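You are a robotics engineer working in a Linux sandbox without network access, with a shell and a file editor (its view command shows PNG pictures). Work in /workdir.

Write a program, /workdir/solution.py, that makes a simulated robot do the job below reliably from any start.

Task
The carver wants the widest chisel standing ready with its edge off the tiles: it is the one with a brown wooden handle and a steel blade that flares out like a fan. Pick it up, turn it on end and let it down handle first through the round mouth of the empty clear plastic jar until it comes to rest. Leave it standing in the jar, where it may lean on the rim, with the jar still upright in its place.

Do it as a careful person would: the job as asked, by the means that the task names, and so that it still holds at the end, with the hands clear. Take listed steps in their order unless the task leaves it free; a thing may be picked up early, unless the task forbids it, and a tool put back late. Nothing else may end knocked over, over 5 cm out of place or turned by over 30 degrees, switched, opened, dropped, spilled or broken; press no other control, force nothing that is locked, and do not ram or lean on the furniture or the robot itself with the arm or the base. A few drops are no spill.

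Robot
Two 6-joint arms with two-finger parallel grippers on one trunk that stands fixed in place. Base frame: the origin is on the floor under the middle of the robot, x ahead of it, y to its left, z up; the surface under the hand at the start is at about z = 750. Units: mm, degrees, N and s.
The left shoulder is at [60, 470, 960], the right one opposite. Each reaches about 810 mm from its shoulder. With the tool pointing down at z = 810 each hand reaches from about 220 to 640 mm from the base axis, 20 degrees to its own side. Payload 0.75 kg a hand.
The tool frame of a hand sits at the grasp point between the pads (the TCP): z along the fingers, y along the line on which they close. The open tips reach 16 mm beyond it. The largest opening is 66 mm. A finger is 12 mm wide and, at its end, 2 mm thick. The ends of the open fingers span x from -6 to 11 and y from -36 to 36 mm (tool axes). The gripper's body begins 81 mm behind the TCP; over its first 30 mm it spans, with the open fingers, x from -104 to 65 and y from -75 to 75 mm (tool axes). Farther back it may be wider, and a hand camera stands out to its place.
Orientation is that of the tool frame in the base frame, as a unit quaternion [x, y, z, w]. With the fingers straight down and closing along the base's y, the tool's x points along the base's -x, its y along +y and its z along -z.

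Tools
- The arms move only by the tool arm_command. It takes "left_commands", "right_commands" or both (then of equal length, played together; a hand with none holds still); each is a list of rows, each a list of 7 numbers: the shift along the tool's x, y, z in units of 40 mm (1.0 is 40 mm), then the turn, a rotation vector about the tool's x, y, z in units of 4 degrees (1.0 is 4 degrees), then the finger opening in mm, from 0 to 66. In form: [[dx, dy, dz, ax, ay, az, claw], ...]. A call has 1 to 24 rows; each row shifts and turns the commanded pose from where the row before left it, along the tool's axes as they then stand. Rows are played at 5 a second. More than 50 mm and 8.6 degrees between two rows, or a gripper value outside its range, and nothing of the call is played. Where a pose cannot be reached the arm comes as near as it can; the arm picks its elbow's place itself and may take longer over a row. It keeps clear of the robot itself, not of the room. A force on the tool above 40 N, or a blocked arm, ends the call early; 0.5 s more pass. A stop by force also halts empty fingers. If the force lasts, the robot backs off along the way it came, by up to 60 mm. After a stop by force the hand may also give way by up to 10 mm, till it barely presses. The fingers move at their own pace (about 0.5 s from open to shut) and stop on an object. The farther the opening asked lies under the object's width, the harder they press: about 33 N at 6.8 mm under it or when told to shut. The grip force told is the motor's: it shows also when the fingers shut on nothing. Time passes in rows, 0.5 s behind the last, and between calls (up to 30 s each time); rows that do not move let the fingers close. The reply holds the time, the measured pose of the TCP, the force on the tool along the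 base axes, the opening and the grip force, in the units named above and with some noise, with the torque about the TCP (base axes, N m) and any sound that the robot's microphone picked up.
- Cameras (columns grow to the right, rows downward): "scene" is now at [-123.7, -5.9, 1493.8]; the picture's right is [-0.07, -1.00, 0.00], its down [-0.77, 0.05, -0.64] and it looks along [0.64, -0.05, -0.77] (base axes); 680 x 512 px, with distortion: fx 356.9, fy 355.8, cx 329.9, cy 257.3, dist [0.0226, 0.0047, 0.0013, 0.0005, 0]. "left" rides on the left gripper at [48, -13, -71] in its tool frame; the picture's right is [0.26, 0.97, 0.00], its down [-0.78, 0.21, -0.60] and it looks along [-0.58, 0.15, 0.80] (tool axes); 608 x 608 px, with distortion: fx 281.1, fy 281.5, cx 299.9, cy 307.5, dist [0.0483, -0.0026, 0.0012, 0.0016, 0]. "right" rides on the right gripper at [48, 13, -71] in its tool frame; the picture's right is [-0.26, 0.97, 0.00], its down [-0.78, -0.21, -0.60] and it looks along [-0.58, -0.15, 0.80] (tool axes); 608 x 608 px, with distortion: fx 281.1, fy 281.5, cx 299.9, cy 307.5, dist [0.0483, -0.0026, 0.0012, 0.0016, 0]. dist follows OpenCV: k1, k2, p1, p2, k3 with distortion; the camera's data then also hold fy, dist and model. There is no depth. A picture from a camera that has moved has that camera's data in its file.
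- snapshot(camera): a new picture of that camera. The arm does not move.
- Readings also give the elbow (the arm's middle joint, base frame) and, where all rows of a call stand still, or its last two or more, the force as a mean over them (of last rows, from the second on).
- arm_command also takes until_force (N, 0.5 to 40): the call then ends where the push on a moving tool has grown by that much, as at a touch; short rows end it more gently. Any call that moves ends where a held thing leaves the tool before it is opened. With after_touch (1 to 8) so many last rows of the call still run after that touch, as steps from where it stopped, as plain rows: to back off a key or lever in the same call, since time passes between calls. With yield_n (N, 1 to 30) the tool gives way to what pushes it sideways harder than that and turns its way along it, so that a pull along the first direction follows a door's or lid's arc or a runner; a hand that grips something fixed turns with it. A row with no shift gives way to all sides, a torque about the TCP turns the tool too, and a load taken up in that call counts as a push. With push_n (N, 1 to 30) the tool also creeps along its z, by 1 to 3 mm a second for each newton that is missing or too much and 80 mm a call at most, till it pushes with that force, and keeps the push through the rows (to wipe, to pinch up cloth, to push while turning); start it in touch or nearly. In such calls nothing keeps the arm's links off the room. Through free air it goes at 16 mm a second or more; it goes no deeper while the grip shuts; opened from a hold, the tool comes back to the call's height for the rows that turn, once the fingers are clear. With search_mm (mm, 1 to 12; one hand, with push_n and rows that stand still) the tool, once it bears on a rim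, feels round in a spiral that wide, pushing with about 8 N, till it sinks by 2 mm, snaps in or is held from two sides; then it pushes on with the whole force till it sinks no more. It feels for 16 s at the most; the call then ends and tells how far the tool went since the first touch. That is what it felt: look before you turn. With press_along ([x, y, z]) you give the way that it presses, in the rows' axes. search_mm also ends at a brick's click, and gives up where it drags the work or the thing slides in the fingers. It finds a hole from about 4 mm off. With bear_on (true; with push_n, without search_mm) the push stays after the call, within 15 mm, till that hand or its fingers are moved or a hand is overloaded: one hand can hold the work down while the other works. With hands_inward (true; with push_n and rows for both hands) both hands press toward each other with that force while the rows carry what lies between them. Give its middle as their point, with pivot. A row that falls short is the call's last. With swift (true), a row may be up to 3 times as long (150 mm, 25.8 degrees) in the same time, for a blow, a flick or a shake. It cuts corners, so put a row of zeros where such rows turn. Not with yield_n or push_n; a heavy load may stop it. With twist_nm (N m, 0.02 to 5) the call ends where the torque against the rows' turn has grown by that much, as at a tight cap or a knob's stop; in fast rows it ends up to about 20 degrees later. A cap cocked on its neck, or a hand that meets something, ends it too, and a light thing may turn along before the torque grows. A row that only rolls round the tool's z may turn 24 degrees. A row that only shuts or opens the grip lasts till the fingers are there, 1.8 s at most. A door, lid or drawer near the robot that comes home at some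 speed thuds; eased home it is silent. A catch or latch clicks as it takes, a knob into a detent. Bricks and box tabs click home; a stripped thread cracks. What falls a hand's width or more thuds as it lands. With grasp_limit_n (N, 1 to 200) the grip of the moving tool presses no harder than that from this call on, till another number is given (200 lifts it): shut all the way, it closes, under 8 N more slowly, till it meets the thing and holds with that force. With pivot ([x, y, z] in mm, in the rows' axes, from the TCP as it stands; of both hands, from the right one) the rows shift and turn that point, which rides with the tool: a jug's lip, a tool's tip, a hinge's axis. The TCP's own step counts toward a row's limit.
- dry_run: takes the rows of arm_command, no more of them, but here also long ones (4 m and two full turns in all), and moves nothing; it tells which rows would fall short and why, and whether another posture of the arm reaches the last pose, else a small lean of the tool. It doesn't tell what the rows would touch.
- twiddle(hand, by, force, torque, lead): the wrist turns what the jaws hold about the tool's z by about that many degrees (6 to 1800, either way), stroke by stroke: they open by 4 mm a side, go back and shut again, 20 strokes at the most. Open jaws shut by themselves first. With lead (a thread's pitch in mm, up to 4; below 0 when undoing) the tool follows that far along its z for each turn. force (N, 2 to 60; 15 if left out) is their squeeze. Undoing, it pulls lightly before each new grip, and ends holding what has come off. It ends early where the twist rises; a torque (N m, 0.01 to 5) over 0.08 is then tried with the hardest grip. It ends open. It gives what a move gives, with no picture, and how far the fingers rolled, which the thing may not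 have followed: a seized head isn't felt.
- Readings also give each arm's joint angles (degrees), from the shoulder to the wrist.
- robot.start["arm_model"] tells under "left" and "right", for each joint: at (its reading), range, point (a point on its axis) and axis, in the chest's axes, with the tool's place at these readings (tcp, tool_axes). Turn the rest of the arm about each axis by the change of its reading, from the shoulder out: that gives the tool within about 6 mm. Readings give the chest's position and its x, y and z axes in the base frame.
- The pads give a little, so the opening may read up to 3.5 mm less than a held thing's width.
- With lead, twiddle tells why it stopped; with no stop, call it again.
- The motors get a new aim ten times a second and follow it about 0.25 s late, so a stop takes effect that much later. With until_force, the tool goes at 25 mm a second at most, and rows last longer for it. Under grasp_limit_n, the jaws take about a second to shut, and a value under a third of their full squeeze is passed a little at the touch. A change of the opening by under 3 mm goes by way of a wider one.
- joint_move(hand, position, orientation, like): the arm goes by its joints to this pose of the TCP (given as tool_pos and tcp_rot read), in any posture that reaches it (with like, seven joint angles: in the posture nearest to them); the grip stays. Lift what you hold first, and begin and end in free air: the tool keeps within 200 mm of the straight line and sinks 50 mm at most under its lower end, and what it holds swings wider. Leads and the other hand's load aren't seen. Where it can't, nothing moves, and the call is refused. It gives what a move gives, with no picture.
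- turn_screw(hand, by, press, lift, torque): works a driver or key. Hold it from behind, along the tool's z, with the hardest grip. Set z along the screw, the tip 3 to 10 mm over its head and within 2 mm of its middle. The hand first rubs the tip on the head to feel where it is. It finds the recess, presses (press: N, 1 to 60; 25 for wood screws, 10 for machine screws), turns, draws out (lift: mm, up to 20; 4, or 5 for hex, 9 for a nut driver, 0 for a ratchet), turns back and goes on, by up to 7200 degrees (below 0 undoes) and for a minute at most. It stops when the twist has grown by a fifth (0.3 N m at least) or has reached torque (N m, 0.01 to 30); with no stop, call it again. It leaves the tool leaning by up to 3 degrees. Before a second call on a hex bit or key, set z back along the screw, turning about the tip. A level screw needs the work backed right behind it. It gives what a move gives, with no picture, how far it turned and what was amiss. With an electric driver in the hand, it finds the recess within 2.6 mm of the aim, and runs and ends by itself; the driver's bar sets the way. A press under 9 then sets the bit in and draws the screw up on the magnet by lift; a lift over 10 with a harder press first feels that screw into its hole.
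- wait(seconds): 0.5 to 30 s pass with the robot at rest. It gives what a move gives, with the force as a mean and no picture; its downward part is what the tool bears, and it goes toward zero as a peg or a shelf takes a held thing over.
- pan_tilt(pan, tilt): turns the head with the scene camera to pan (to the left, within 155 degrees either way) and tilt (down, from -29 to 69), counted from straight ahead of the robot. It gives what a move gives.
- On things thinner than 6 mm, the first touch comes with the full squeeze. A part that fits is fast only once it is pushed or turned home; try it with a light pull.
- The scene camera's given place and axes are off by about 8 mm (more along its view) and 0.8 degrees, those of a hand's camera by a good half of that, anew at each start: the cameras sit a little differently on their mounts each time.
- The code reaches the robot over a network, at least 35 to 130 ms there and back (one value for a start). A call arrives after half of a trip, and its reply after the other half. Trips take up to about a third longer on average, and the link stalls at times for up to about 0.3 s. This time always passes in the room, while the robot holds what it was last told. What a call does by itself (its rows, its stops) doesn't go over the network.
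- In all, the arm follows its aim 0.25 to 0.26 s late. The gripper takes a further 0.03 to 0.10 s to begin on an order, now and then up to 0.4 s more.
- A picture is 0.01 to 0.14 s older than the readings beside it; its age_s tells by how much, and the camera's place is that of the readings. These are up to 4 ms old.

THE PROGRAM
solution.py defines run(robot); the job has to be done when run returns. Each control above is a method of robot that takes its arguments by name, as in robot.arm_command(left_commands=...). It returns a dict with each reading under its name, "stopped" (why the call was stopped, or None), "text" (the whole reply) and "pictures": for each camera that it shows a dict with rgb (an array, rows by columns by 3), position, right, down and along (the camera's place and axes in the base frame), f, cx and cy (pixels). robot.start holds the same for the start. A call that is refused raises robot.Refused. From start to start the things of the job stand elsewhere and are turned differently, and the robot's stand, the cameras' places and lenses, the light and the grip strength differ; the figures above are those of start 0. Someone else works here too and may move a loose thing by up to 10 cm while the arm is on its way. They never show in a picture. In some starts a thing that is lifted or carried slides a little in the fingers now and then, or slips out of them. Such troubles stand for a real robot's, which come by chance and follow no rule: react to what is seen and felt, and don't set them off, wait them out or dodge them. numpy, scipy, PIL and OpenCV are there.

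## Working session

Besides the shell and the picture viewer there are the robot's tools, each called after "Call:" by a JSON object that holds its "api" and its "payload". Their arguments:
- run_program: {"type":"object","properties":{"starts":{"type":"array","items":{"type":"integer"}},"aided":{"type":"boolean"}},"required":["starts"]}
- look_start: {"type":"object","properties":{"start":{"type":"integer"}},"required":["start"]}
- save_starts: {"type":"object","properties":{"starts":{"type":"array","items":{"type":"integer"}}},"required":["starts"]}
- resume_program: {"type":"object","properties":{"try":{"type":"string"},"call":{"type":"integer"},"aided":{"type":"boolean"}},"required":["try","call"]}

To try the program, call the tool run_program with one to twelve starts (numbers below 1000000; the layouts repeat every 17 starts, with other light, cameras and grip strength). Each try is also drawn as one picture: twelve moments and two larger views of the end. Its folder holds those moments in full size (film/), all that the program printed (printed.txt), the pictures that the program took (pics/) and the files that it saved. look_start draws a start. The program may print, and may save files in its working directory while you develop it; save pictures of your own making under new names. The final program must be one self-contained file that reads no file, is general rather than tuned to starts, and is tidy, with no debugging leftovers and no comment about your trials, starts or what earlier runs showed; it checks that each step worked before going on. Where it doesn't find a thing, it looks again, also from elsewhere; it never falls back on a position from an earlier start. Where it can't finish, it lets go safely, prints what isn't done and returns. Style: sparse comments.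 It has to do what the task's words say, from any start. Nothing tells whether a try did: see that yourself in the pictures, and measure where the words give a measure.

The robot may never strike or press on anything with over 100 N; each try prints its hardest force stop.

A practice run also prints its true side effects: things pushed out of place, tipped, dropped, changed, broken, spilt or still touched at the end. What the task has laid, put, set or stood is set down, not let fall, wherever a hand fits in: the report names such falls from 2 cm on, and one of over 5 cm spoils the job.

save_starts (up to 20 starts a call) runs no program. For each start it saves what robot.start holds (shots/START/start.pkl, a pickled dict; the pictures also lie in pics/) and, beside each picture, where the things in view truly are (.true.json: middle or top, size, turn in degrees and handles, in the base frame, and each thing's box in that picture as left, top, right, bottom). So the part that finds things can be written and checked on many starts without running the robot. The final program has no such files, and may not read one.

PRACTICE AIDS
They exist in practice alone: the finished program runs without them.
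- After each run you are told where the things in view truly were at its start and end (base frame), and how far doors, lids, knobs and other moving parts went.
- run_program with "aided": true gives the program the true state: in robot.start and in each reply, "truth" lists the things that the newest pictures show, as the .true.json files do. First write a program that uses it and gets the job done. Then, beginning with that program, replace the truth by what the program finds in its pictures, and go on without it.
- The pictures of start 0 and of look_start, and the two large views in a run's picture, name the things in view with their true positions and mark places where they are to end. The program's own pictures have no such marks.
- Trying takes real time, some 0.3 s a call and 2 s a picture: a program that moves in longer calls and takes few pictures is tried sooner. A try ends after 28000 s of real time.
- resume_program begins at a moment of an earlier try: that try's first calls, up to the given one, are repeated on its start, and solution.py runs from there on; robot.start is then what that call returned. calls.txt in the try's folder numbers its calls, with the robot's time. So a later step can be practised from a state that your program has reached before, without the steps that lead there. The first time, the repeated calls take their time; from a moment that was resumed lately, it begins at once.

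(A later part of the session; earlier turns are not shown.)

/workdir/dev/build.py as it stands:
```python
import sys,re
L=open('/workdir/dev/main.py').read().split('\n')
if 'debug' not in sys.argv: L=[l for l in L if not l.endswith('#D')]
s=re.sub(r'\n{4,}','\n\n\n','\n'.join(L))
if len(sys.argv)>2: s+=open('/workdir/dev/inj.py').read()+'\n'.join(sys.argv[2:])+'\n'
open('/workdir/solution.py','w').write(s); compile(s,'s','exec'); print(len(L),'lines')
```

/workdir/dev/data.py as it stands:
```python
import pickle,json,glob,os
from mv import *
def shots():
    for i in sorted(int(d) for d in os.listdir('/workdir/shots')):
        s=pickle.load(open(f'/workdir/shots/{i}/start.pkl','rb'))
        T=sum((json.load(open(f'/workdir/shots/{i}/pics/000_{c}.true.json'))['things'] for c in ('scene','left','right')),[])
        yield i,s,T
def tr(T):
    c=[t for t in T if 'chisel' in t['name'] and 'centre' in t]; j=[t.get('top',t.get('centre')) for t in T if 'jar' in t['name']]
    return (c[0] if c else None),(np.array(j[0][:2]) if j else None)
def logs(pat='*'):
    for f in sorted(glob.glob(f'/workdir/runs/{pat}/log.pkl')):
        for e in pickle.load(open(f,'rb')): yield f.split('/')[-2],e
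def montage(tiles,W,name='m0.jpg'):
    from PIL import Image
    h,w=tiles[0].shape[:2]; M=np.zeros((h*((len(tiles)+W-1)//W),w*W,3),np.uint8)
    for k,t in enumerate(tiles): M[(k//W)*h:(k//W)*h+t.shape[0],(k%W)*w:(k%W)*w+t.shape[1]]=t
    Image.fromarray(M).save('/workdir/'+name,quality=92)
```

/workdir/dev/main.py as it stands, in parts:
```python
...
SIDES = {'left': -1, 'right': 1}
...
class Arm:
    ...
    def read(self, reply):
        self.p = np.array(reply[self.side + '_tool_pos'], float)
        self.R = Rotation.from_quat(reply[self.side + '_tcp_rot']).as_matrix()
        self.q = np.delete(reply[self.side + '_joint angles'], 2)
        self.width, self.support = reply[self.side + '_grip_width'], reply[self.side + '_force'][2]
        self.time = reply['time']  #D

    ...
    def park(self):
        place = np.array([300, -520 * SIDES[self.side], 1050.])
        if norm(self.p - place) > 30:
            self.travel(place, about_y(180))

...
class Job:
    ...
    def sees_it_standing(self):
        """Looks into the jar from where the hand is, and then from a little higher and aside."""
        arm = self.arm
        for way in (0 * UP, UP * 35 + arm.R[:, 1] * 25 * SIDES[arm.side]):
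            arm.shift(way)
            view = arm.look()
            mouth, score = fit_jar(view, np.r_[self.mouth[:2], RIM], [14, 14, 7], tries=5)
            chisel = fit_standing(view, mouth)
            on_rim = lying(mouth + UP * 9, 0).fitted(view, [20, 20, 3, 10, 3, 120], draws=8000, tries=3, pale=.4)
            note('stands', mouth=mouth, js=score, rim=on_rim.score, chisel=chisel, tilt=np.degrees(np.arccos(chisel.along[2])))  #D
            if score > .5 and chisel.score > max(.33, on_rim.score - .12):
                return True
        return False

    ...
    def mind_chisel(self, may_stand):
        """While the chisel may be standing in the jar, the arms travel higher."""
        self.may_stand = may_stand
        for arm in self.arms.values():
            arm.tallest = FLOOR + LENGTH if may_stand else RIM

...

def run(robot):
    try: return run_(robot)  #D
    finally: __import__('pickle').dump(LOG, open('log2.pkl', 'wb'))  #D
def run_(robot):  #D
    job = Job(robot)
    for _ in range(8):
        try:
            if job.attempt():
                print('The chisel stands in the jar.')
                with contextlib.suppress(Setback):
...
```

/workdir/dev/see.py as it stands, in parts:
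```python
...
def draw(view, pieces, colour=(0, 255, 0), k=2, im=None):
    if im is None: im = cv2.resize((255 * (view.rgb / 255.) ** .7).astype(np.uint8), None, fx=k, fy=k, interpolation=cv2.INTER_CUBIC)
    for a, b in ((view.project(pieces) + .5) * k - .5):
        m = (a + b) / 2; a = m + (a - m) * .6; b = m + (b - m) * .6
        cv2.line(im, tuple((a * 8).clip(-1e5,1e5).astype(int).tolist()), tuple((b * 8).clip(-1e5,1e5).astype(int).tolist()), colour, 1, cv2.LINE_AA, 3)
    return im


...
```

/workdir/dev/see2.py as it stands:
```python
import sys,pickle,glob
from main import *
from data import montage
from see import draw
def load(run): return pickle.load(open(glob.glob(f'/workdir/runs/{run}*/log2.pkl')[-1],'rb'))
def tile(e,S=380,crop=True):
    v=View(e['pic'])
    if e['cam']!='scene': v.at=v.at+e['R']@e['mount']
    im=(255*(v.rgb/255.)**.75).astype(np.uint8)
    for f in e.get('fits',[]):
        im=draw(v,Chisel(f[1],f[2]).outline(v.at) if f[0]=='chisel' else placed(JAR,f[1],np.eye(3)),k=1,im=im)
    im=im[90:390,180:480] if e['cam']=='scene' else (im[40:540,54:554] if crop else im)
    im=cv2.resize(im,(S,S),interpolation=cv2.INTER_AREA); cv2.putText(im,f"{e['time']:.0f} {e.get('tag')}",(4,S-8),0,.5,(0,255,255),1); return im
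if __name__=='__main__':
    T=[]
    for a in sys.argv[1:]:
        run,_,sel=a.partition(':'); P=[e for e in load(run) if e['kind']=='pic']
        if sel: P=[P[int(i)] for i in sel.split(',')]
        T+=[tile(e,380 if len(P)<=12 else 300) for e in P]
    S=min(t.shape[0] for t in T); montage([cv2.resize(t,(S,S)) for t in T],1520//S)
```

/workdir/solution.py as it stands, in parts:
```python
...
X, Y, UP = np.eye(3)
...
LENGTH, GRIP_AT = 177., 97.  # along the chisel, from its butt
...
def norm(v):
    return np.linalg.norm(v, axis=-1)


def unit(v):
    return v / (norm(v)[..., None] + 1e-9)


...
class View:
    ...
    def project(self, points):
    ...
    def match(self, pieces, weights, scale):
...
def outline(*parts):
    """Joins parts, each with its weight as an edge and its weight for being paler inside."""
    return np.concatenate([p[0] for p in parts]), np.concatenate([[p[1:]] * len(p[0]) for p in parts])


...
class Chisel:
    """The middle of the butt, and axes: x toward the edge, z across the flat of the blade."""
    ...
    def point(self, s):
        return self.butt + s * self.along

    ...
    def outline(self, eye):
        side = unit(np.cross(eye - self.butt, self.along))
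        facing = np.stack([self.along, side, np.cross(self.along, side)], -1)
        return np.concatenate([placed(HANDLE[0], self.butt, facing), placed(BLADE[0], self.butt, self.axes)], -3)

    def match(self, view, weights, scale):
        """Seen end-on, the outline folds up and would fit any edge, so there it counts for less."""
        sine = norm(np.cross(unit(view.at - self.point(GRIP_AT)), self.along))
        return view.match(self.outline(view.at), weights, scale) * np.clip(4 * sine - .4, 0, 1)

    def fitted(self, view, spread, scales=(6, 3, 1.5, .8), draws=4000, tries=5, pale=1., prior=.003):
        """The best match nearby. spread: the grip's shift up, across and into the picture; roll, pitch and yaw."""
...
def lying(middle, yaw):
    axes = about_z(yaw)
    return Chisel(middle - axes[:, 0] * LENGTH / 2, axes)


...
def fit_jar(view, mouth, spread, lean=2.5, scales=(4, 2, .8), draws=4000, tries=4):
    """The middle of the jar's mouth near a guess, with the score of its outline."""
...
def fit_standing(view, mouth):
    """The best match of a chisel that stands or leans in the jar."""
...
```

```bash
cd /workdir/dev; cat > t52.py <<'E'
from see2 import *
import json
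T=[]
for pat in sys.argv[1:]:
  for d in sorted(glob.glob(f'/workdir/runs/{pat}_*')):
    f=sorted(glob.glob(d+'/pics/*_left.json')+glob.glob(d+'/pics/*_right.json'))[-1]
    im=cv2.imread(f[:-4]+'png')[...,::-1]; im=(255*(im/255.)**.75).astype(np.uint8)[120:440,140:460].copy(); im=cv2.resize(im,(250,250),interpolation=cv2.INTER_AREA)
    cv2.putText(im,d[-6:],(2,244),0,.5,(0,255,255),1); T.append(im)
montage(T,6)
E
python t52.py 028 029; md5sum ../solution.py
```

```text
5a079301895c8a1b1b686d929f892c3d  ../solution.py
```

View /workdir/m0.jpg

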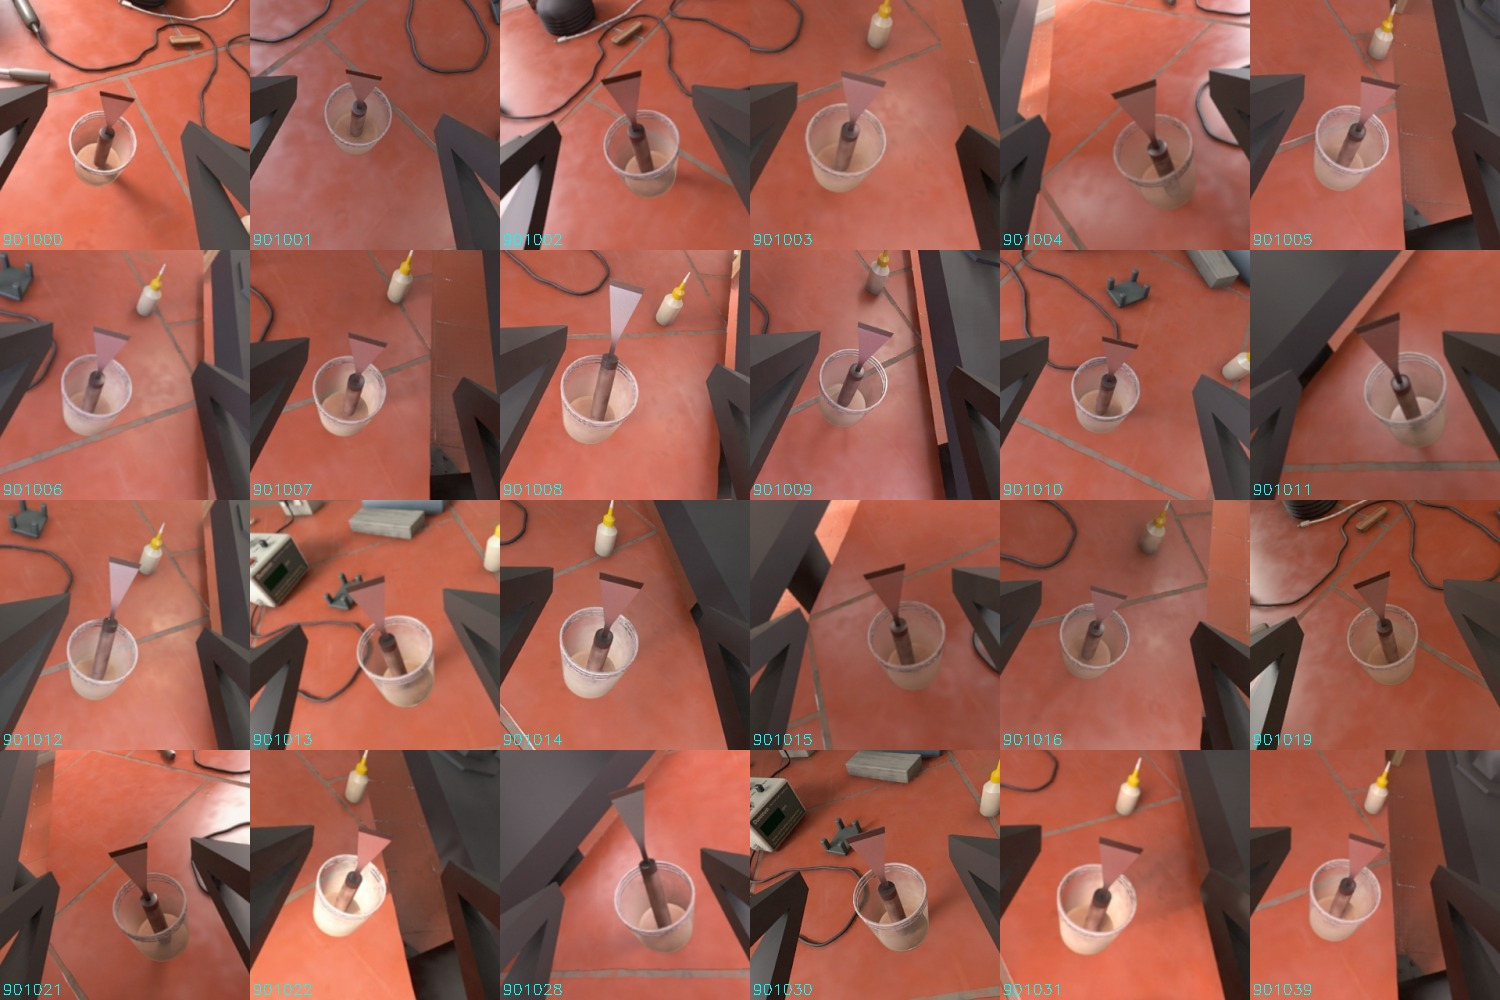

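Call:
{"api": "run_program", "payload": {"starts": [133337,245871,318204,407119,529443,611872,702365,774590,813256,938417,964002,999331]}}

```text
start 133337: the program ran to its end; ended at 164 s after 67 calls; force stops 0; side effects: none; picture: runs/030_start133337/film.png
truly, at the start (base frame, mm): extra wide flat chisel middle [377.0, 176.0, 759.0], turned 92.0 degrees; plastic jar top [380.0, -149.0, 753.0], turned -90.0 degrees; plastic jar middle [380.0, -149.0, 797.0], turned -90.0 degrees; marking scriber middle [506.0, 213.0, 759.0], turned 98.0 degrees; glue bottle middle [320.0, -399.0, 799.0], turned -90.0 degrees; handpiece cord middle [609.0, -129.0, 753.0]; handpiece rest middle [560.0, -350.0, 765.0], turned -90.0 degrees; rotary handpiece middle [676.0, 231.0, 763.0], turned 126.0 degrees; collet ring middle [676.0, 231.0, 763.0], turned to -0.0 degrees (shut 0.0, open 60.0); pale stick offcut middle [686.0, -108.0, 756.0], turned -68.0 degrees; power switch middle [737.0, -316.0, 842.0], turned to -14.0 degrees (shut -14.0, open 14.0); direction switch middle [736.0, -368.0, 845.0], slid to 0.0 (shut 0.0, open 16.0)
truly, at the end (base frame, mm): extra wide flat chisel middle [387.0, -150.0, 843.0], turned -123.0 degrees; plastic jar top [380.0, -149.0, 753.0], turned -90.0 degrees; glue bottle middle [320.0, -399.0, 799.0], turned -90.0 degrees; large whetstone middle [580.0, -580.0, 764.0], turned -10.0 degrees; whetstone soaking trough middle [560.0, -675.0, 777.0], turned 0.0 degrees; handpiece rest middle [560.0, -350.0, 765.0], turned -90.0 degrees
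truly, parts that move: collet ring turns from 0 (shut) to 60 (open) degrees: -0 at the start, -0 to -0 on the way, -0 at the end; power switch turns from -14 (shut) to 14 (open) degrees: -14 at the start, -14 to -14 on the way, -14 at the end; direction switch slides from 0 (shut) to 16 (open) mm: 0 at the start, 0 to 0 on the way, 0 at the end
The chisel stands in the jar.

start 245871: the program ran to its end; ended at 173 s after 72 calls; force stops 0; side effects: none; picture: runs/030_start245871/film.png
truly, at the start (base frame, mm): extra wide flat chisel middle [356.0, 253.0, 759.0], turned -6.0 degrees; plastic jar top [380.0, -18.0, 753.0], turned -90.0 degrees; plastic jar middle [380.0, -18.0, 797.0], turned -90.0 degrees; marking scriber middle [506.0, 163.0, 759.0], turned 98.0 degrees; glue bottle middle [320.0, -268.0, 799.0], turned -90.0 degrees; handpiece cord middle [609.0, -179.0, 753.0]; rough prop block middle [689.0, 386.0, 772.0], turned -149.0 degrees; rotary handpiece middle [676.0, 181.0, 763.0], turned 126.0 degrees; collet ring middle [676.0, 181.0, 763.0], turned to -0.0 degrees (shut 0.0, open 60.0); rough prop block middle [659.0, 549.0, 772.0], turned -143.0 degrees; pale stick offcut middle [686.0, -158.0, 756.0], turned -68.0 degrees
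truly, at the end (base frame, mm): extra wide flat chisel middle [384.0, -20.0, 843.0], turned -129.0 degrees; plastic jar top [380.0, -18.0, 753.0], turned -90.0 degrees; glue bottle middle [320.0, -268.0, 799.0], turned -90.0 degrees; handpiece rest middle [560.0, -400.0, 765.0], turned -90.0 degrees; large whetstone middle [580.0, -630.0, 764.0], turned -10.0 degrees; whetstone soaking trough middle [560.0, -725.0, 777.0], turned 0.0 degrees
truly, parts that move: collet ring turns from 0 (shut) to 60 (open) degrees: -0 at the start, -0 to -0 on the way, -0 at the end
The chisel stands in the jar.

start 318204: the program ran to its end; ended at 163 s after 66 calls; force stops 0; side effects: none; picture: runs/030_start318204/film.png
truly, at the start (base frame, mm): extra wide flat chisel middle [348.0, -61.0, 759.0], turned 171.0 degrees; plastic jar middle [430.0, -337.0, 797.0], turned -90.0 degrees; glue bottle middle [370.0, -587.0, 799.0], turned -90.0 degrees; marking scriber middle [556.0, 163.0, 759.0], turned 98.0 degrees; handpiece cord middle [659.0, -179.0, 753.0]; handpiece rest middle [610.0, -400.0, 765.0], turned -90.0 degrees
truly, at the end (base frame, mm): extra wide flat chisel middle [430.0, -335.0, 843.0], turned -61.0 degrees; plastic jar top [431.0, -337.0, 753.0], turned -90.0 degrees; glue bottle middle [370.0, -587.0, 799.0], turned -90.0 degrees; plastic jar middle [431.0, -337.0, 797.0], turned -90.0 degrees; handpiece rest middle [610.0, -400.0, 765.0], turned -90.0 degrees
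truly, parts that move: power switch turns from -14 (shut) to 14 (open) degrees: -14 at the start, -14 to -14 on the way, -14 at the end; speed dial turns from 0 (shut) to 270 (open) degrees: 0 at the start, 0 to 0 on the way, 0 at the end
The chisel stands in the jar.

start 407119: the program ran to its end; ended at 172 s after 72 calls; force stops 0; side effects: none; picture: runs/030_start407119/film.png
truly, at the start (base frame, mm): extra wide flat chisel middle [290.0, 134.0, 759.0], turned -118.0 degrees; plastic jar top [430.0, 42.0, 753.0], turned -90.0 degrees; plastic jar middle [430.0, 42.0, 797.0], turned -90.0 degrees; glue bottle middle [370.0, -208.0, 799.0], turned -90.0 degrees; marking scriber middle [556.0, 213.0, 759.0], turned 98.0 degrees; rotary handpiece middle [726.0, 231.0, 763.0], turned 126.0 degrees; collet ring middle [726.0, 231.0, 763.0], turned to -0.0 degrees (shut 0.0, open 60.0); handpiece cord middle [659.0, -129.0, 753.0]; rough prop block middle [739.0, 436.0, 772.0], turned -149.0 degrees
truly, at the end (base frame, mm): extra wide flat chisel middle [429.0, 40.0, 843.0], turned -64.0 degrees; plastic jar top [430.0, 42.0, 753.0], turned -90.0 degrees; glue bottle middle [370.0, -208.0, 799.0], turned -90.0 degrees; large whetstone middle [630.0, -580.0, 764.0], turned -10.0 degrees
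truly, parts that move: collet ring turns from 0 (shut) to 60 (open) degrees: -0 at the start, -0 to -0 on the way, -0 at the end
The chisel stands in the jar.

start 529443: the program ran to its end; ended at 165 s after 66 calls; force stops 0; side effects: none; picture: runs/030_start529443/film.png
truly, at the start (base frame, mm): extra wide flat chisel middle [317.0, 145.0, 759.0], turned 129.0 degrees; plastic jar top [380.0, -116.0, 753.0], turned -90.0 degrees; plastic jar middle [380.0, -116.0, 797.0], turned -90.0 degrees; marking scriber middle [506.0, 163.0, 759.0], turned 98.0 degrees; glue bottle middle [320.0, -366.0, 799.0], turned -90.0 degrees; handpiece cord middle [609.0, -179.0, 753.0]; rotary handpiece middle [676.0, 181.0, 763.0], turned 126.0 degrees; collet ring middle [676.0, 181.0, 763.0], turned to -0.0 degrees (shut 0.0, open 60.0); pale stick offcut middle [686.0, -158.0, 756.0], turned -68.0 degrees
truly, at the end (base frame, mm): extra wide flat chisel middle [372.0, -109.0, 843.0], turned 142.0 degrees; plastic jar top [380.0, -116.0, 753.0], turned -90.0 degrees; glue bottle middle [320.0, -366.0, 799.0], turned -90.0 degrees; handpiece rest middle [560.0, -400.0, 765.0], turned -90.0 degrees; large whetstone middle [580.0, -630.0, 764.0], turned -10.0 degrees; whetstone soaking trough middle [560.0, -725.0, 777.0], turned 0.0 degrees
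truly, parts that move: collet ring turns from 0 (shut) to 60 (open) degrees: -0 at the start, -0 to -0 on the way, -0 at the end; power switch turns from -14 (shut) to 14 (open) degrees: -14 at the start, -14 to -14 on the way, -14 at the end
The chisel stands in the jar.

start 611872: the program ran to its end; ended at 172 s after 68 calls; force stops 0; side effects: none; picture: runs/030_start611872/film.png
truly, at the start (base frame, mm): extra wide flat chisel middle [303.0, 300.0, 759.0], turned 144.0 degrees; plastic jar top [380.0, 117.0, 753.0], turned -90.0 degrees; plastic jar middle [380.0, 117.0, 797.0], turned -90.0 degrees; glue bottle middle [320.0, -133.0, 799.0], turned -90.0 degrees; marking scriber middle [506.0, 263.0, 759.0], turned 98.0 degrees; handpiece cord middle [609.0, -79.0, 753.0]
truly, at the end (base frame, mm): extra wide flat chisel middle [379.0, 94.0, 841.0], turned -79.0 degrees; plastic jar top [380.0, 117.0, 753.0], turned -89.0 degrees; whetstone soaking trough middle [560.0, -625.0, 777.0], turned 0.0 degrees; large whetstone middle [580.0, -530.0, 764.0], turned -10.0 degrees
truly, parts that move: collet ring turns from 0 (shut) to 60 (open) degrees: -0 at the start, -0 to -0 on the way, -0 at the end
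The chisel stands in the jar.

start 702365: the program ran to its end; ended at 171 s after 69 calls; force stops 0; side effects: none; picture: runs/030_start702365/film.png
truly, at the start (base frame, mm): extra wide flat chisel middle [263.0, 64.0, 759.0], turned 100.0 degrees; plastic jar top [430.0, -176.0, 753.0], turned -90.0 degrees; plastic jar middle [430.0, -176.0, 797.0], turned -90.0 degrees; glue bottle middle [370.0, -426.0, 799.0], turned -90.0 degrees; handpiece rest middle [610.0, -350.0, 765.0], turned -90.0 degrees; handpiece cord middle [659.0, -129.0, 753.0]; power switch middle [787.0, -316.0, 842.0], turned to -14.0 degrees (shut -14.0, open 14.0); direction switch middle [786.0, -368.0, 845.0], slid to 0.0 (shut 0.0, open 16.0); marking scriber middle [556.0, 213.0, 759.0], turned 98.0 degrees
truly, at the end (base frame, mm): extra wide flat chisel middle [427.0, -173.0, 843.0], turned 167.0 degrees; plastic jar top [430.0, -176.0, 753.0], turned -90.0 degrees; glue bottle middle [370.0, -426.0, 799.0], turned -90.0 degrees; large whetstone middle [630.0, -580.0, 764.0], turned -10.0 degrees; whetstone soaking trough middle [610.0, -675.0, 777.0], turned 0.0 degrees
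truly, parts that move: power switch turns from -14 (shut) to 14 (open) degrees: -14 at the start, -14 to -14 on the way, -14 at the end; direction switch slides from 0 (shut) to 16 (open) mm: 0 at the start, 0 to 0 on the way, 0 at the end; collet ring turns from 0 (shut) to 60 (open) degrees: -0 at the start, -0 to -0 on the way, -0 at the end
The chisel stands in the jar.

start 774590: the program ran to its end; ended at 279 s after 103 calls; force stops 0; side effects: none; picture: runs/030_start774590/film.png
truly, at the start (base frame, mm): extra wide flat chisel middle [253.0, 47.0, 759.0], turned -96.0 degrees; plastic jar top [430.0, -42.0, 753.0], turned -90.0 degrees; plastic jar middle [430.0, -42.0, 797.0], turned -90.0 degrees; marking scriber middle [556.0, 213.0, 759.0], turned 98.0 degrees; glue bottle middle [370.0, -292.0, 799.0], turned -90.0 degrees; rotary handpiece middle [726.0, 231.0, 763.0], turned 126.0 degrees; collet ring middle [726.0, 231.0, 763.0], turned to -0.0 degrees (shut 0.0, open 60.0); handpiece cord middle [659.0, -129.0, 753.0]; handpiece rest middle [610.0, -350.0, 765.0], turned -90.0 degrees
truly, at the end (base frame, mm): extra wide flat chisel middle [406.0, -35.0, 842.0], turned 159.0 degrees; plastic jar top [430.0, -42.0, 753.0], turned -90.0 degrees; glue bottle middle [370.0, -292.0, 799.0], turned -90.0 degrees; large whetstone middle [630.0, -580.0, 764.0], turned -10.0 degrees; whetstone soaking trough middle [610.0, -675.0, 777.0], turned 0.0 degrees
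truly, parts that move: collet ring turns from 0 (shut) to 60 (open) degrees: -0 at the start, -0 to -0 on the way, -0 at the end; direction switch slides from 0 (shut) to 16 (open) mm: 0 at the start, 0 to 0 on the way, 0 at the end; power switch turns from -14 (shut) to 14 (open) degrees: -14 at the start, -14 to -14 on the way, -14 at the end
The chisel stands in the jar.

start 813256: the program ran to its end; ended at 169 s after 64 calls; force stops 0; side effects: none; picture: runs/030_start813256/film.png
truly, at the start (base frame, mm): extra wide flat chisel middle [263.0, 64.0, 759.0], turned 100.0 degrees; plastic jar top [430.0, -176.0, 753.0], turned -90.0 degrees; plastic jar middle [430.0, -176.0, 797.0], turned -90.0 degrees; glue bottle middle [370.0, -426.0, 799.0], turned -90.0 degrees; marking scriber middle [556.0, 213.0, 759.0], turned 98.0 degrees; handpiece rest middle [610.0, -350.0, 765.0], turned -90.0 degrees; handpiece cord middle [659.0, -129.0, 753.0]
truly, at the end (base frame, mm): extra wide flat chisel middle [429.0, -176.0, 843.0], turned 165.0 degrees; plastic jar top [430.0, -176.0, 753.0], turned -90.0 degrees; glue bottle middle [370.0, -426.0, 799.0], turned -90.0 degrees; large whetstone middle [630.0, -580.0, 764.0], turned -10.0 degrees; whetstone soaking trough middle [610.0, -675.0, 777.0], turned 0.0 degrees
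truly, parts that move: power switch turns from -14 (shut) to 14 (open) degrees: -14 at the start, -14 to -14 on the way, -14 at the end; direction switch slides from 0 (shut) to 16 (open) mm: 0 at the start, 0 to 0 on the way, 0 at the end; collet ring turns from 0 (shut) to 60 (open) degrees: -0 at the start, -0 to -0 on the way, -0 at the end
The chisel stands in the jar.

start 938417: the program ran to its end; ended at 211 s after 89 calls; force stops 0; side effects: none; picture: runs/030_start938417/film.png
truly, at the start (base frame, mm): extra wide flat chisel middle [356.0, 253.0, 759.0], turned -6.0 degrees; plastic jar top [380.0, -18.0, 753.0], turned -90.0 degrees; plastic jar middle [380.0, -18.0, 797.0], turned -90.0 degrees; marking scriber middle [506.0, 163.0, 759.0], turned 98.0 degrees; glue bottle middle [320.0, -268.0, 799.0], turned -90.0 degrees; rough prop block middle [689.0, 386.0, 772.0], turned -149.0 degrees; rough prop block middle [659.0, 549.0, 772.0], turned -143.0 degrees; handpiece cord middle [609.0, -179.0, 753.0]; rotary handpiece middle [676.0, 181.0, 763.0], turned 126.0 degrees; collet ring middle [676.0, 181.0, 763.0], turned to -0.0 degrees (shut 0.0, open 60.0); pale stick offcut middle [686.0, -158.0, 756.0], turned -68.0 degrees; wooden mallet middle [580.0, 744.0, 768.0], turned -119.0 degrees
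truly, at the end (base frame, mm): extra wide flat chisel middle [380.0, -19.0, 843.0], turned -116.0 degrees; plastic jar top [380.0, -19.0, 753.0], turned -90.0 degrees; glue bottle middle [320.0, -268.0, 799.0], turned -90.0 degrees; handpiece rest middle [560.0, -400.0, 765.0], turned -90.0 degrees; large whetstone middle [580.0, -630.0, 764.0], turned -10.0 degrees; whetstone soaking trough middle [560.0, -725.0, 777.0], turned 0.0 degrees
truly, parts that move: collet ring turns from 0 (shut) to 60 (open) degrees: -0 at the start, -0 to -0 on the way, -0 at the end
The chisel stands in the jar.

start 964002: the program ran to its end; ended at 181 s after 75 calls; force stops 0; side effects: none; picture: runs/030_start964002/film.png
truly, at the start (base frame, mm): extra wide flat chisel middle [356.0, 253.0, 759.0], turned -6.0 degrees; plastic jar top [380.0, -18.0, 753.0], turned -90.0 degrees; plastic jar middle [380.0, -18.0, 797.0], turned -90.0 degrees; glue bottle middle [320.0, -268.0, 799.0], turned -90.0 degrees; marking scriber middle [506.0, 163.0, 759.0], turned 98.0 degrees; handpiece cord middle [609.0, -179.0, 753.0]; rotary handpiece middle [676.0, 181.0, 763.0], turned 126.0 degrees; collet ring middle [676.0, 181.0, 763.0], turned to -0.0 degrees (shut 0.0, open 60.0); rough prop block middle [689.0, 386.0, 772.0], turned -149.0 degrees
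truly, at the end (base frame, mm): extra wide flat chisel middle [383.0, -14.0, 843.0], turned -131.0 degrees; plastic jar top [380.0, -18.0, 753.0], turned -90.0 degrees; glue bottle middle [320.0, -268.0, 799.0], turned -90.0 degrees; handpiece rest middle [560.0, -400.0, 765.0], turned -90.0 degrees; large whetstone middle [580.0, -630.0, 764.0], turned -10.0 degrees; whetstone soaking trough middle [560.0, -725.0, 777.0], turned 0.0 degrees
truly, parts that move: collet ring turns from 0 (shut) to 60 (open) degrees: -0 at the start, -0 to -0 on the way, -0 at the end
The chisel stands in the jar.

start 999331: the program ran to its end; ended at 172 s after 75 calls; force stops 0; side effects: none; picture: runs/030_start999331/film.png
truly, at the start (base frame, mm): extra wide flat chisel middle [290.0, 134.0, 759.0], turned -118.0 degrees; plastic jar top [430.0, 42.0, 753.0], turned -90.0 degrees; plastic jar middle [430.0, 42.0, 797.0], turned -90.0 degrees; glue bottle middle [370.0, -208.0, 799.0], turned -90.0 degrees; marking scriber middle [556.0, 213.0, 759.0], turned 98.0 degrees; handpiece cord middle [659.0, -129.0, 753.0]
truly, at the end (base frame, mm): extra wide flat chisel middle [426.0, 39.0, 843.0], turned -143.0 degrees; plastic jar top [430.0, 42.0, 753.0], turned -90.0 degrees; glue bottle middle [370.0, -208.0, 799.0], turned -90.0 degrees; large whetstone middle [630.0, -580.0, 764.0], turned -10.0 degrees; whetstone soaking trough middle [610.0, -675.0, 777.0], turned 0.0 degrees
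truly, parts that move: collet ring turns from 0 (shut) to 60 (open) degrees: -0 at the start, -0 to -0 on the way, -0 at the end; direction switch slides from 0 (shut) to 16 (open) mm: 0 at the start, 0 to 0 on the way, 0 at the end; power switch turns from -14 (shut) to 14 (open) degrees: -14 at the start, -14 to -14 on the way, -14 at the end; speed dial turns from 0 (shut) to 270 (open) degrees: 0 at the start, 0 to 0 on the way, 0 at the end
The chisel stands in the jar.
```

```bash
cd /workdir/dev; cat > t53.py <<'E'
from see2 import *
import json
T=[]
d=glob.glob(f'/workdir/runs/{sys.argv[1]}')[0]
for f in sorted(glob.glob(d+'/pics/*.png'))[3:]:
    im=cv2.imread(f)[...,::-1]; im=(255*(im/255.)**.75).astype(np.uint8); im=cv2.resize(im[:512,84:596] if 'scene' in f else im,(250,250),interpolation=cv2.INTER_AREA)
    cv2.putText(im,f.split('/')[-1][:-4],(2,244),0,.5,(0,255,255),1); T.append(im)
montage(T,6)
E
python t53.py 030_start774590; cat ../runs/030_start774590/printed.txt
```

```text
The chisel stands in the jar.
```

View /workdir/m0.jpg

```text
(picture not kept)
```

```bash
cd /workdir/dev; md5sum ../solution.py final_v8.py; cat > t54.py <<'E'
from see2 import *
import json,main
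D='/workdir/runs/030_start774590/pics/'
def load_pic(name):
    d=json.load(open(f'{D}{name}.json')); d['rgb']=cv2.imread(f'{D}{name}.png')[...,::-1].copy(); return View(d)
T=[]; m0=Chisel.match
for name in ('082_right','085_right','124_right','106_left'):
    v=load_pic(name); m,js=fit_jar(v,np.array([430,-42,844.]),[14,14,7],tries=5)
    Chisel.match=m0; c=fit_standing(v,m); rim=lying(m+UP*9,0).fitted(v,[20,20,3,10,3,120],draws=8000,tries=3,pale=.4)
    Chisel.match=lambda s,view,w,sc: view.match(s.outline(view.at),w,sc); u=fit_standing(v,m)
    ang=lambda c: np.degrees(np.arcsin(norm(np.cross(unit(v.at-c.point(GRIP_AT)),c.along))))
    print(name,'jar %.2f standing %.2f (view angle %.0f) unguarded %.2f (%.0f) rim %.2f'%(js,c.score,ang(c),u.score,ang(u),rim.score),'eye',v.at-m)
    p=v.project(m[None])[0].astype(int); im=np.pad(draw(v,c.outline(v.at),k=1,im=v.rgb.copy()),((150,150),(150,150),(0,0)))[p[1]+60:p[1]+240,p[0]+60:p[0]+240]
    T.append(cv2.resize(im,(360,360),interpolation=cv2.INTER_CUBIC))
montage(T,4)
E
python t54.py
```

```text
5a079301895c8a1b1b686d929f892c3d  ../solution.py
5a079301895c8a1b1b686d929f892c3d  final_v8.py
082_right jar 1.06 standing 0.29 (view angle 15) unguarded 0.48 (14) rim 0.29 eye [-125.7   30.4  200.2]
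085_right jar 1.06 standing 0.26 (view angle 29) unguarded 0.46 (12) rim 0.32 eye [-136.1    8.6  239.2]
124_right jar 0.93 standing 0.46 (view angle 20) unguarded 0.46 (20) rim 0.42 eye [-147.3    7.3  195.3]
106_left jar 0.90 standing 0.25 (view angle 24) unguarded 0.45 (18) rim 0.28 eye [-113.1   98.2  267. ]
```

View /workdir/m0.jpg

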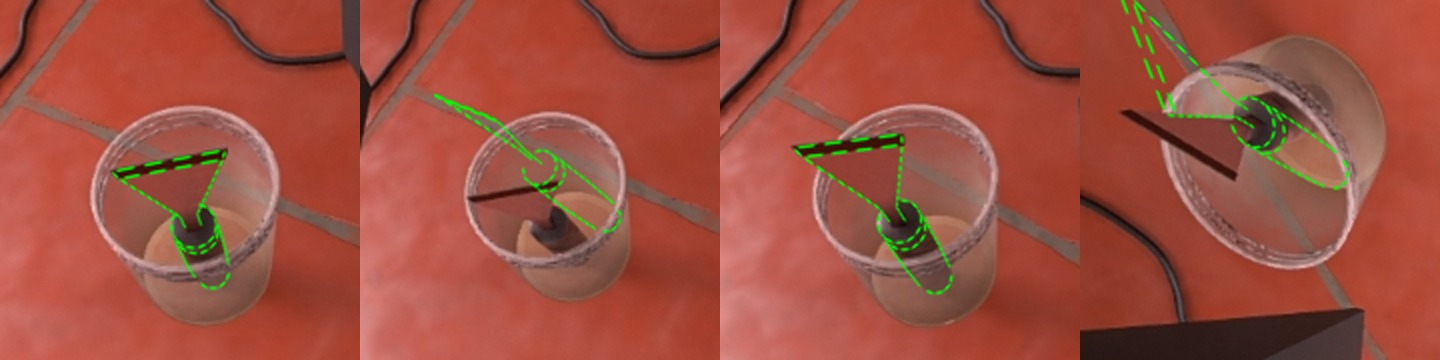

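```bash
cd /workdir/dev; python - <<'E'
s=open('main.py').read()
old='''        """Looks into the jar from where the hand is, and then from a little higher and aside."""
        arm = self.arm
        for way in (0 * UP, UP * 35 + arm.R[:, 1] * 25 * SIDES[arm.side]):
'''
new='''        """Looks into the jar from where the hand is, then from farther back, then from the side."""
        arm = self.arm
        back, aside = -unit(arm.R[:, 2] * [1, 1, 0]), arm.R[:, 1] * SIDES[arm.side]
        for way in (0 * UP, back * 55 + UP * 10, aside * 55 + UP * 10):
'''
assert old in s
open('main.py','w').write(s.replace(old,new))
E
python build.py debug
python - <<'E'
s=open('/workdir/solution.py').read()
s=s.replace("""            if score > .5 and chisel.score > max(.33, on_rim.score - .12):
                return True
        return False""","""            print('look: jar %.2f standing %.2f rim %.2f' % (score, chisel.score, on_rim.score), view.at - mouth)
        return True""")
open('/workdir/dev/all_looks.py','w').write(s)
s+='''

def run(robot):
    P = robot.start.setdefault('pictures', {})
    for side in SIDES:
        P[side] = robot.snapshot(camera=side)['pictures'][side]
    job = Job(robot); job.arm = job.arms['right']; job.mouth = np.array([430, -42, 844.]); job.mind_chisel(True)
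    job.sees_it_standing(); job.arm.park()
'''
open('/workdir/solution.py','w').write(s)
E
grep -n snapshot ../runs/030_start774590/calls.txt | sed -n 12,18p; sed -n 60,72p ../runs/030_start774590/calls.txt
```

```text
990 lines
42:42 110.8 s snapshot
44:44 119.4 s snapshot
57:57 135.2 s snapshot
66:66 150.7 s snapshot
68:68 159.2 s snapshot
73:73 177.0 s snapshot
76:76 187.3 s snapshot
60 144.0 s arm_command
61 145.3 s arm_command
62 147.5 s arm_command
63 148.7 s arm_command
64 149.9 s arm_command
65 150.6 s arm_command
66 150.7 s snapshot
67 159.1 s arm_command
68 159.2 s snapshot
69 171.2 s arm_command
70 174.7 s arm_command
71 175.9 s arm_command
72 176.9 s pan_tilt
```

Call:
{"api": "resume_program", "payload": {"try": "030_start774590", "call": 64}}

```text
start 774590: the program ran to its end; ended at 189 s after 11 calls; force stops 0; side effects: none; picture: runs/031_start774590/film.png
truly, at the start (base frame, mm): extra wide flat chisel middle [253.0, 47.0, 759.0], turned -96.0 degrees; plastic jar top [430.0, -42.0, 753.0], turned -90.0 degrees; plastic jar middle [430.0, -42.0, 797.0], turned -90.0 degrees; marking scriber middle [556.0, 213.0, 759.0], turned 98.0 degrees; glue bottle middle [370.0, -292.0, 799.0], turned -90.0 degrees; rotary handpiece middle [726.0, 231.0, 763.0], turned 126.0 degrees; collet ring middle [726.0, 231.0, 763.0], turned to -0.0 degrees (shut 0.0, open 60.0); handpiece cord middle [659.0, -129.0, 753.0]; handpiece rest middle [610.0, -350.0, 765.0], turned -90.0 degrees
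truly, at the end (base frame, mm): extra wide flat chisel middle [453.0, -46.0, 840.0], turned -8.0 degrees; glue bottle middle [370.0, -292.0, 799.0], turned -90.0 degrees; large whetstone middle [630.0, -580.0, 764.0], turned -10.0 degrees; whetstone soaking trough middle [610.0, -675.0, 777.0], turned 0.0 degrees
truly, parts that move: collet ring turns from 0 (shut) to 60 (open) degrees: -0 at the start, -0 to -0 on the way, -0 at the end; direction switch slides from 0 (shut) to 16 (open) mm: 0 at the start, 0 to 0 on the way, 0 at the end
look: jar 0.96 standing 0.57 rim 0.48 [-125.7   30.7  200.9]
look: jar 0.94 standing 0.53 rim 0.50 [-180.    46.9  227. ]
look: jar 0.97 standing 0.54 rim 0.43 [-198.2   -1.6  225.3]
```

```bash
cd /workdir/dev; cp all_looks.py ../solution.py; for s in 861 863 854 864 855 851; do echo -n "$((s%17)) "; done
```

```text
11 13 4 14 5 1 
```

Call:
{"api": "run_program", "payload": {"starts": [861,863,854,864,855,851], "aided": true}}

```text
start 861: the program ran to its end; ended at 201 s after 71 calls; force stops 0; side effects: none; picture: runs/032_start861/film.png
truly, at the start (base frame, mm): extra wide flat chisel middle [249.0, 86.0, 759.0], turned -82.0 degrees; plastic jar top [380.0, -37.0, 753.0], turned -90.0 degrees; plastic jar middle [380.0, -37.0, 797.0], turned -90.0 degrees; glue bottle middle [320.0, -287.0, 799.0], turned -90.0 degrees; marking scriber middle [506.0, 213.0, 759.0], turned 98.0 degrees; handpiece cord middle [609.0, -129.0, 753.0]; handpiece rest middle [560.0, -350.0, 765.0], turned -90.0 degrees; pale stick offcut middle [686.0, -108.0, 756.0], turned -68.0 degrees; rotary handpiece middle [676.0, 231.0, 763.0], turned 126.0 degrees; collet ring middle [676.0, 231.0, 763.0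], turned to -0.0 degrees (shut 0.0, open 60.0); power switch middle [737.0, -316.0, 842.0], turned to -14.0 degrees (shut -14.0, open 14.0); direction switch middle [736.0, -368.0, 845.0], slid to 0.0 (shut 0.0, open 16.0)
truly, at the end (base frame, mm): extra wide flat chisel middle [378.0, -35.0, 843.0], turned -114.0 degrees; plastic jar top [380.0, -37.0, 753.0], turned -90.0 degrees; glue bottle middle [320.0, -287.0, 799.0], turned -90.0 degrees; large whetstone middle [580.0, -580.0, 764.0], turned -10.0 degrees; whetstone soaking trough middle [560.0, -675.0, 777.0], turned 0.0 degrees; handpiece rest middle [560.0, -350.0, 765.0], turned -90.0 degrees
truly, parts that move: collet ring turns from 0 (shut) to 60 (open) degrees: -0 at the start, -0 to -0 on the way, -0 at the end; power switch turns from -14 (shut) to 14 (open) degrees: -14 at the start, -14 to -14 on the way, -14 at the end; direction switch slides from 0 (shut) to 16 (open) mm: 0 at the start, 0 to 0 on the way, 0 at the end; speed dial turns from 0 (shut) to 270 (open) degrees: 0 at the start, 0 to 0 on the way, 0 at the end
look: jar 0.96 standing 0.53 rim 0.17 [  73.7 -102.3  196.9]
look: jar 0.94 standing 0.52 rim 0.17 [  99.3 -150.4  218.8]
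look: jar 0.84 standing 0.52 rim 0.37 [ 148.9 -129.2  233.4]
The chisel stands in the jar.

start 863: the program ran to its end; ended at 200 s after 85 calls; force stops 0; side effects: none; picture: runs/032_start863/film.png
truly, at the start (base frame, mm): extra wide flat chisel middle [450.0, -7.0, 759.0], turned -87.0 degrees; plastic jar top [430.0, -216.0, 753.0], turned -90.0 degrees; plastic jar middle [430.0, -216.0, 797.0], turned -90.0 degrees; marking scriber middle [556.0, 213.0, 759.0], turned 98.0 degrees; glue bottle middle [370.0, -466.0, 799.0], turned -90.0 degrees; rotary handpiece middle [726.0, 231.0, 763.0], turned 126.0 degrees; handpiece cord middle [659.0, -129.0, 753.0]
truly, at the end (base frame, mm): extra wide flat chisel middle [431.0, -214.0, 843.0], turned -161.0 degrees; plastic jar top [431.0, -216.0, 753.0], turned -90.0 degrees; glue bottle middle [370.0, -466.0, 799.0], turned -90.0 degrees; plastic jar middle [431.0, -216.0, 797.0], turned -90.0 degrees; large whetstone middle [630.0, -580.0, 764.0], turned -10.0 degrees; whetstone soaking trough middle [610.0, -675.0, 777.0], turned 0.0 degrees
truly, parts that move: power switch turns from -14 (shut) to 14 (open) degrees: -14 at the start, -14 to -14 on the way, -14 at the end; direction switch slides from 0 (shut) to 16 (open) mm: 0 at the start, 0 to 0 on the way, 0 at the end; collet ring turns from 0 (shut) to 60 (open) degrees: -0 at the start, -0 to -0 on the way, -0 at the end
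look: jar 0.90 standing 0.50 rim 0.38 [-70.3  97.6 194.9]
look: jar 0.86 standing 0.50 rim 0.36 [-96.4 140.2 224.4]
look: jar 0.91 standing 0.43 rim 0.39 [-141.2  120.   227.5]
The chisel stands in the jar.

start 854: the program ran to its end; ended at 193 s after 79 calls; force stops 0; side effects: none; picture: runs/032_start854/film.png
truly, at the start (base frame, mm): extra wide flat chisel middle [318.0, -112.0, 759.0], turned 179.0 degrees; plastic jar middle [430.0, -349.0, 797.0], turned -90.0 degrees; glue bottle middle [370.0, -599.0, 799.0], turned -90.0 degrees; handpiece rest middle [610.0, -400.0, 765.0], turned -90.0 degrees; marking scriber middle [556.0, 163.0, 759.0], turned 98.0 degrees; handpiece cord middle [659.0, -179.0, 753.0]
truly, at the end (base frame, mm): extra wide flat chisel middle [436.0, -355.0, 843.0], turned -83.0 degrees; plastic jar top [431.0, -349.0, 753.0], turned -90.0 degrees; glue bottle middle [370.0, -599.0, 799.0], turned -90.0 degrees; plastic jar middle [431.0, -349.0, 797.0], turned -90.0 degrees; handpiece rest middle [610.0, -400.0, 765.0], turned -90.0 degrees; large whetstone middle [630.0, -630.0, 764.0], turned -10.0 degrees
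truly, parts that move: power switch turns from -14 (shut) to 14 (open) degrees: -14 at the start, -14 to -14 on the way, -14 at the end; speed dial turns from 0 (shut) to 270 (open) degrees: 0 at the start, 0 to 0 on the way, 0 at the end
look: jar 0.88 standing 0.44 rim 0.26 [  18.5 -121.7  196.6]
look: jar 0.89 standing 0.49 rim 0.32 [  16.6 -172.9  220.2]
look: jar 0.92 standing 0.50 rim 0.38 [  67.7 -172.   231.2]
The chisel stands in the jar.

start 864: the program ran to its end; ended at 197 s after 75 calls; force stops 0; side effects: none; picture: runs/032_start864/film.png
truly, at the start (base frame, mm): extra wide flat chisel middle [238.0, 287.0, 759.0], turned -110.0 degrees; plastic jar top [380.0, 149.0, 753.0], turned -90.0 degrees; glue bottle middle [320.0, -101.0, 799.0], turned -90.0 degrees; plastic jar middle [380.0, 149.0, 797.0], turned -90.0 degrees; marking scriber middle [506.0, 263.0, 759.0], turned 98.0 degrees; handpiece cord middle [609.0, -79.0, 753.0]
truly, at the end (base frame, mm): extra wide flat chisel middle [374.0, 126.0, 841.0], turned -98.0 degrees; plastic jar top [380.0, 149.0, 753.0], turned -90.0 degrees; whetstone soaking trough middle [560.0, -625.0, 777.0], turned 0.0 degrees; large whetstone middle [580.0, -530.0, 764.0], turned -10.0 degrees
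truly, parts that move: collet ring turns from 0 (shut) to 60 (open) degrees: -0 at the start, -0 to -0 on the way, -0 at the end
look: jar 1.02 standing 0.58 rim 0.45 [ 32.  119.6 201.3]
look: jar 1.00 standing 0.55 rim 0.47 [ 41.5 171.8 210.3]
look: jar 0.97 standing 0.54 rim 0.45 [ 94.  165.  231.9]
The chisel stands in the jar.

start 855: the program ran to its end; ended at 212 s after 88 calls; force stops 0; side effects: none; picture: runs/032_start855/film.png
truly, at the start (base frame, mm): extra wide flat chisel middle [379.0, 10.0, 759.0], turned 12.0 degrees; plastic jar top [377.0, -100.0, 753.0], turned -90.0 degrees; plastic jar middle [377.0, -100.0, 797.0], turned -90.0 degrees; glue bottle middle [317.0, -350.0, 799.0], turned -90.0 degrees; handpiece rest middle [660.0, -350.0, 765.0], turned -90.0 degrees; marking scriber middle [606.0, 213.0, 759.0], turned 98.0 degrees; handpiece cord middle [709.0, -129.0, 753.0]; power switch middle [837.0, -316.0, 842.0], turned to -14.0 degrees (shut -14.0, open 14.0)
truly, at the end (base frame, mm): extra wide flat chisel middle [374.0, -100.0, 843.0], turned -86.0 degrees; glue bottle middle [317.0, -350.0, 799.0], turned -90.0 degrees
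truly, parts that move: power switch turns from -14 (shut) to 14 (open) degrees: -14 at the start, -14 to -14 on the way, -14 at the end; collet ring turns from 0 (shut) to 60 (open) degrees: -0 at the start, -0 to -0 on the way, -0 at the end
look: jar 0.99 standing 0.57 rim 0.26 [ 31.4 118.6 215. ]
look: jar 1.00 standing 0.49 rim 0.36 [ 45.2 173.1 226.4]
look: jar 0.95 standing 0.47 rim 0.28 [ 93.  165.  255.9]
The chisel stands in the jar.

start 851: the program ran to its end; ended at 201 s after 73 calls; force stops 0; side effects: none; picture: runs/032_start851/film.png
truly, at the start (base frame, mm): extra wide flat chisel middle [372.0, 330.0, 759.0], turned 139.0 degrees; plastic jar top [480.0, -12.0, 753.0], turned -90.0 degrees; plastic jar middle [480.0, -12.0, 797.0], turned -90.0 degrees; glue bottle middle [420.0, -262.0, 799.0], turned -90.0 degrees; marking scriber middle [606.0, 213.0, 759.0], turned 98.0 degrees
truly, at the end (base frame, mm): extra wide flat chisel middle [482.0, -17.0, 843.0], turned -121.0 degrees; plastic jar top [480.0, -12.0, 753.0], turned -90.0 degrees; glue bottle middle [420.0, -262.0, 799.0], turned -90.0 degrees
truly, parts that move: collet ring turns from 0 (shut) to 60 (open) degrees: -0 at the start, -0 to -0 on the way, -0 at the end
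look: jar 0.87 standing 0.55 rim 0.32 [-102.1   45.3  208.1]
look: jar 0.90 standing 0.53 rim 0.47 [-152.7   59.8  224.5]
look: jar 0.85 standing 0.50 rim 0.28 [-137.8  112.2  234.8]
The chisel stands in the jar.
```

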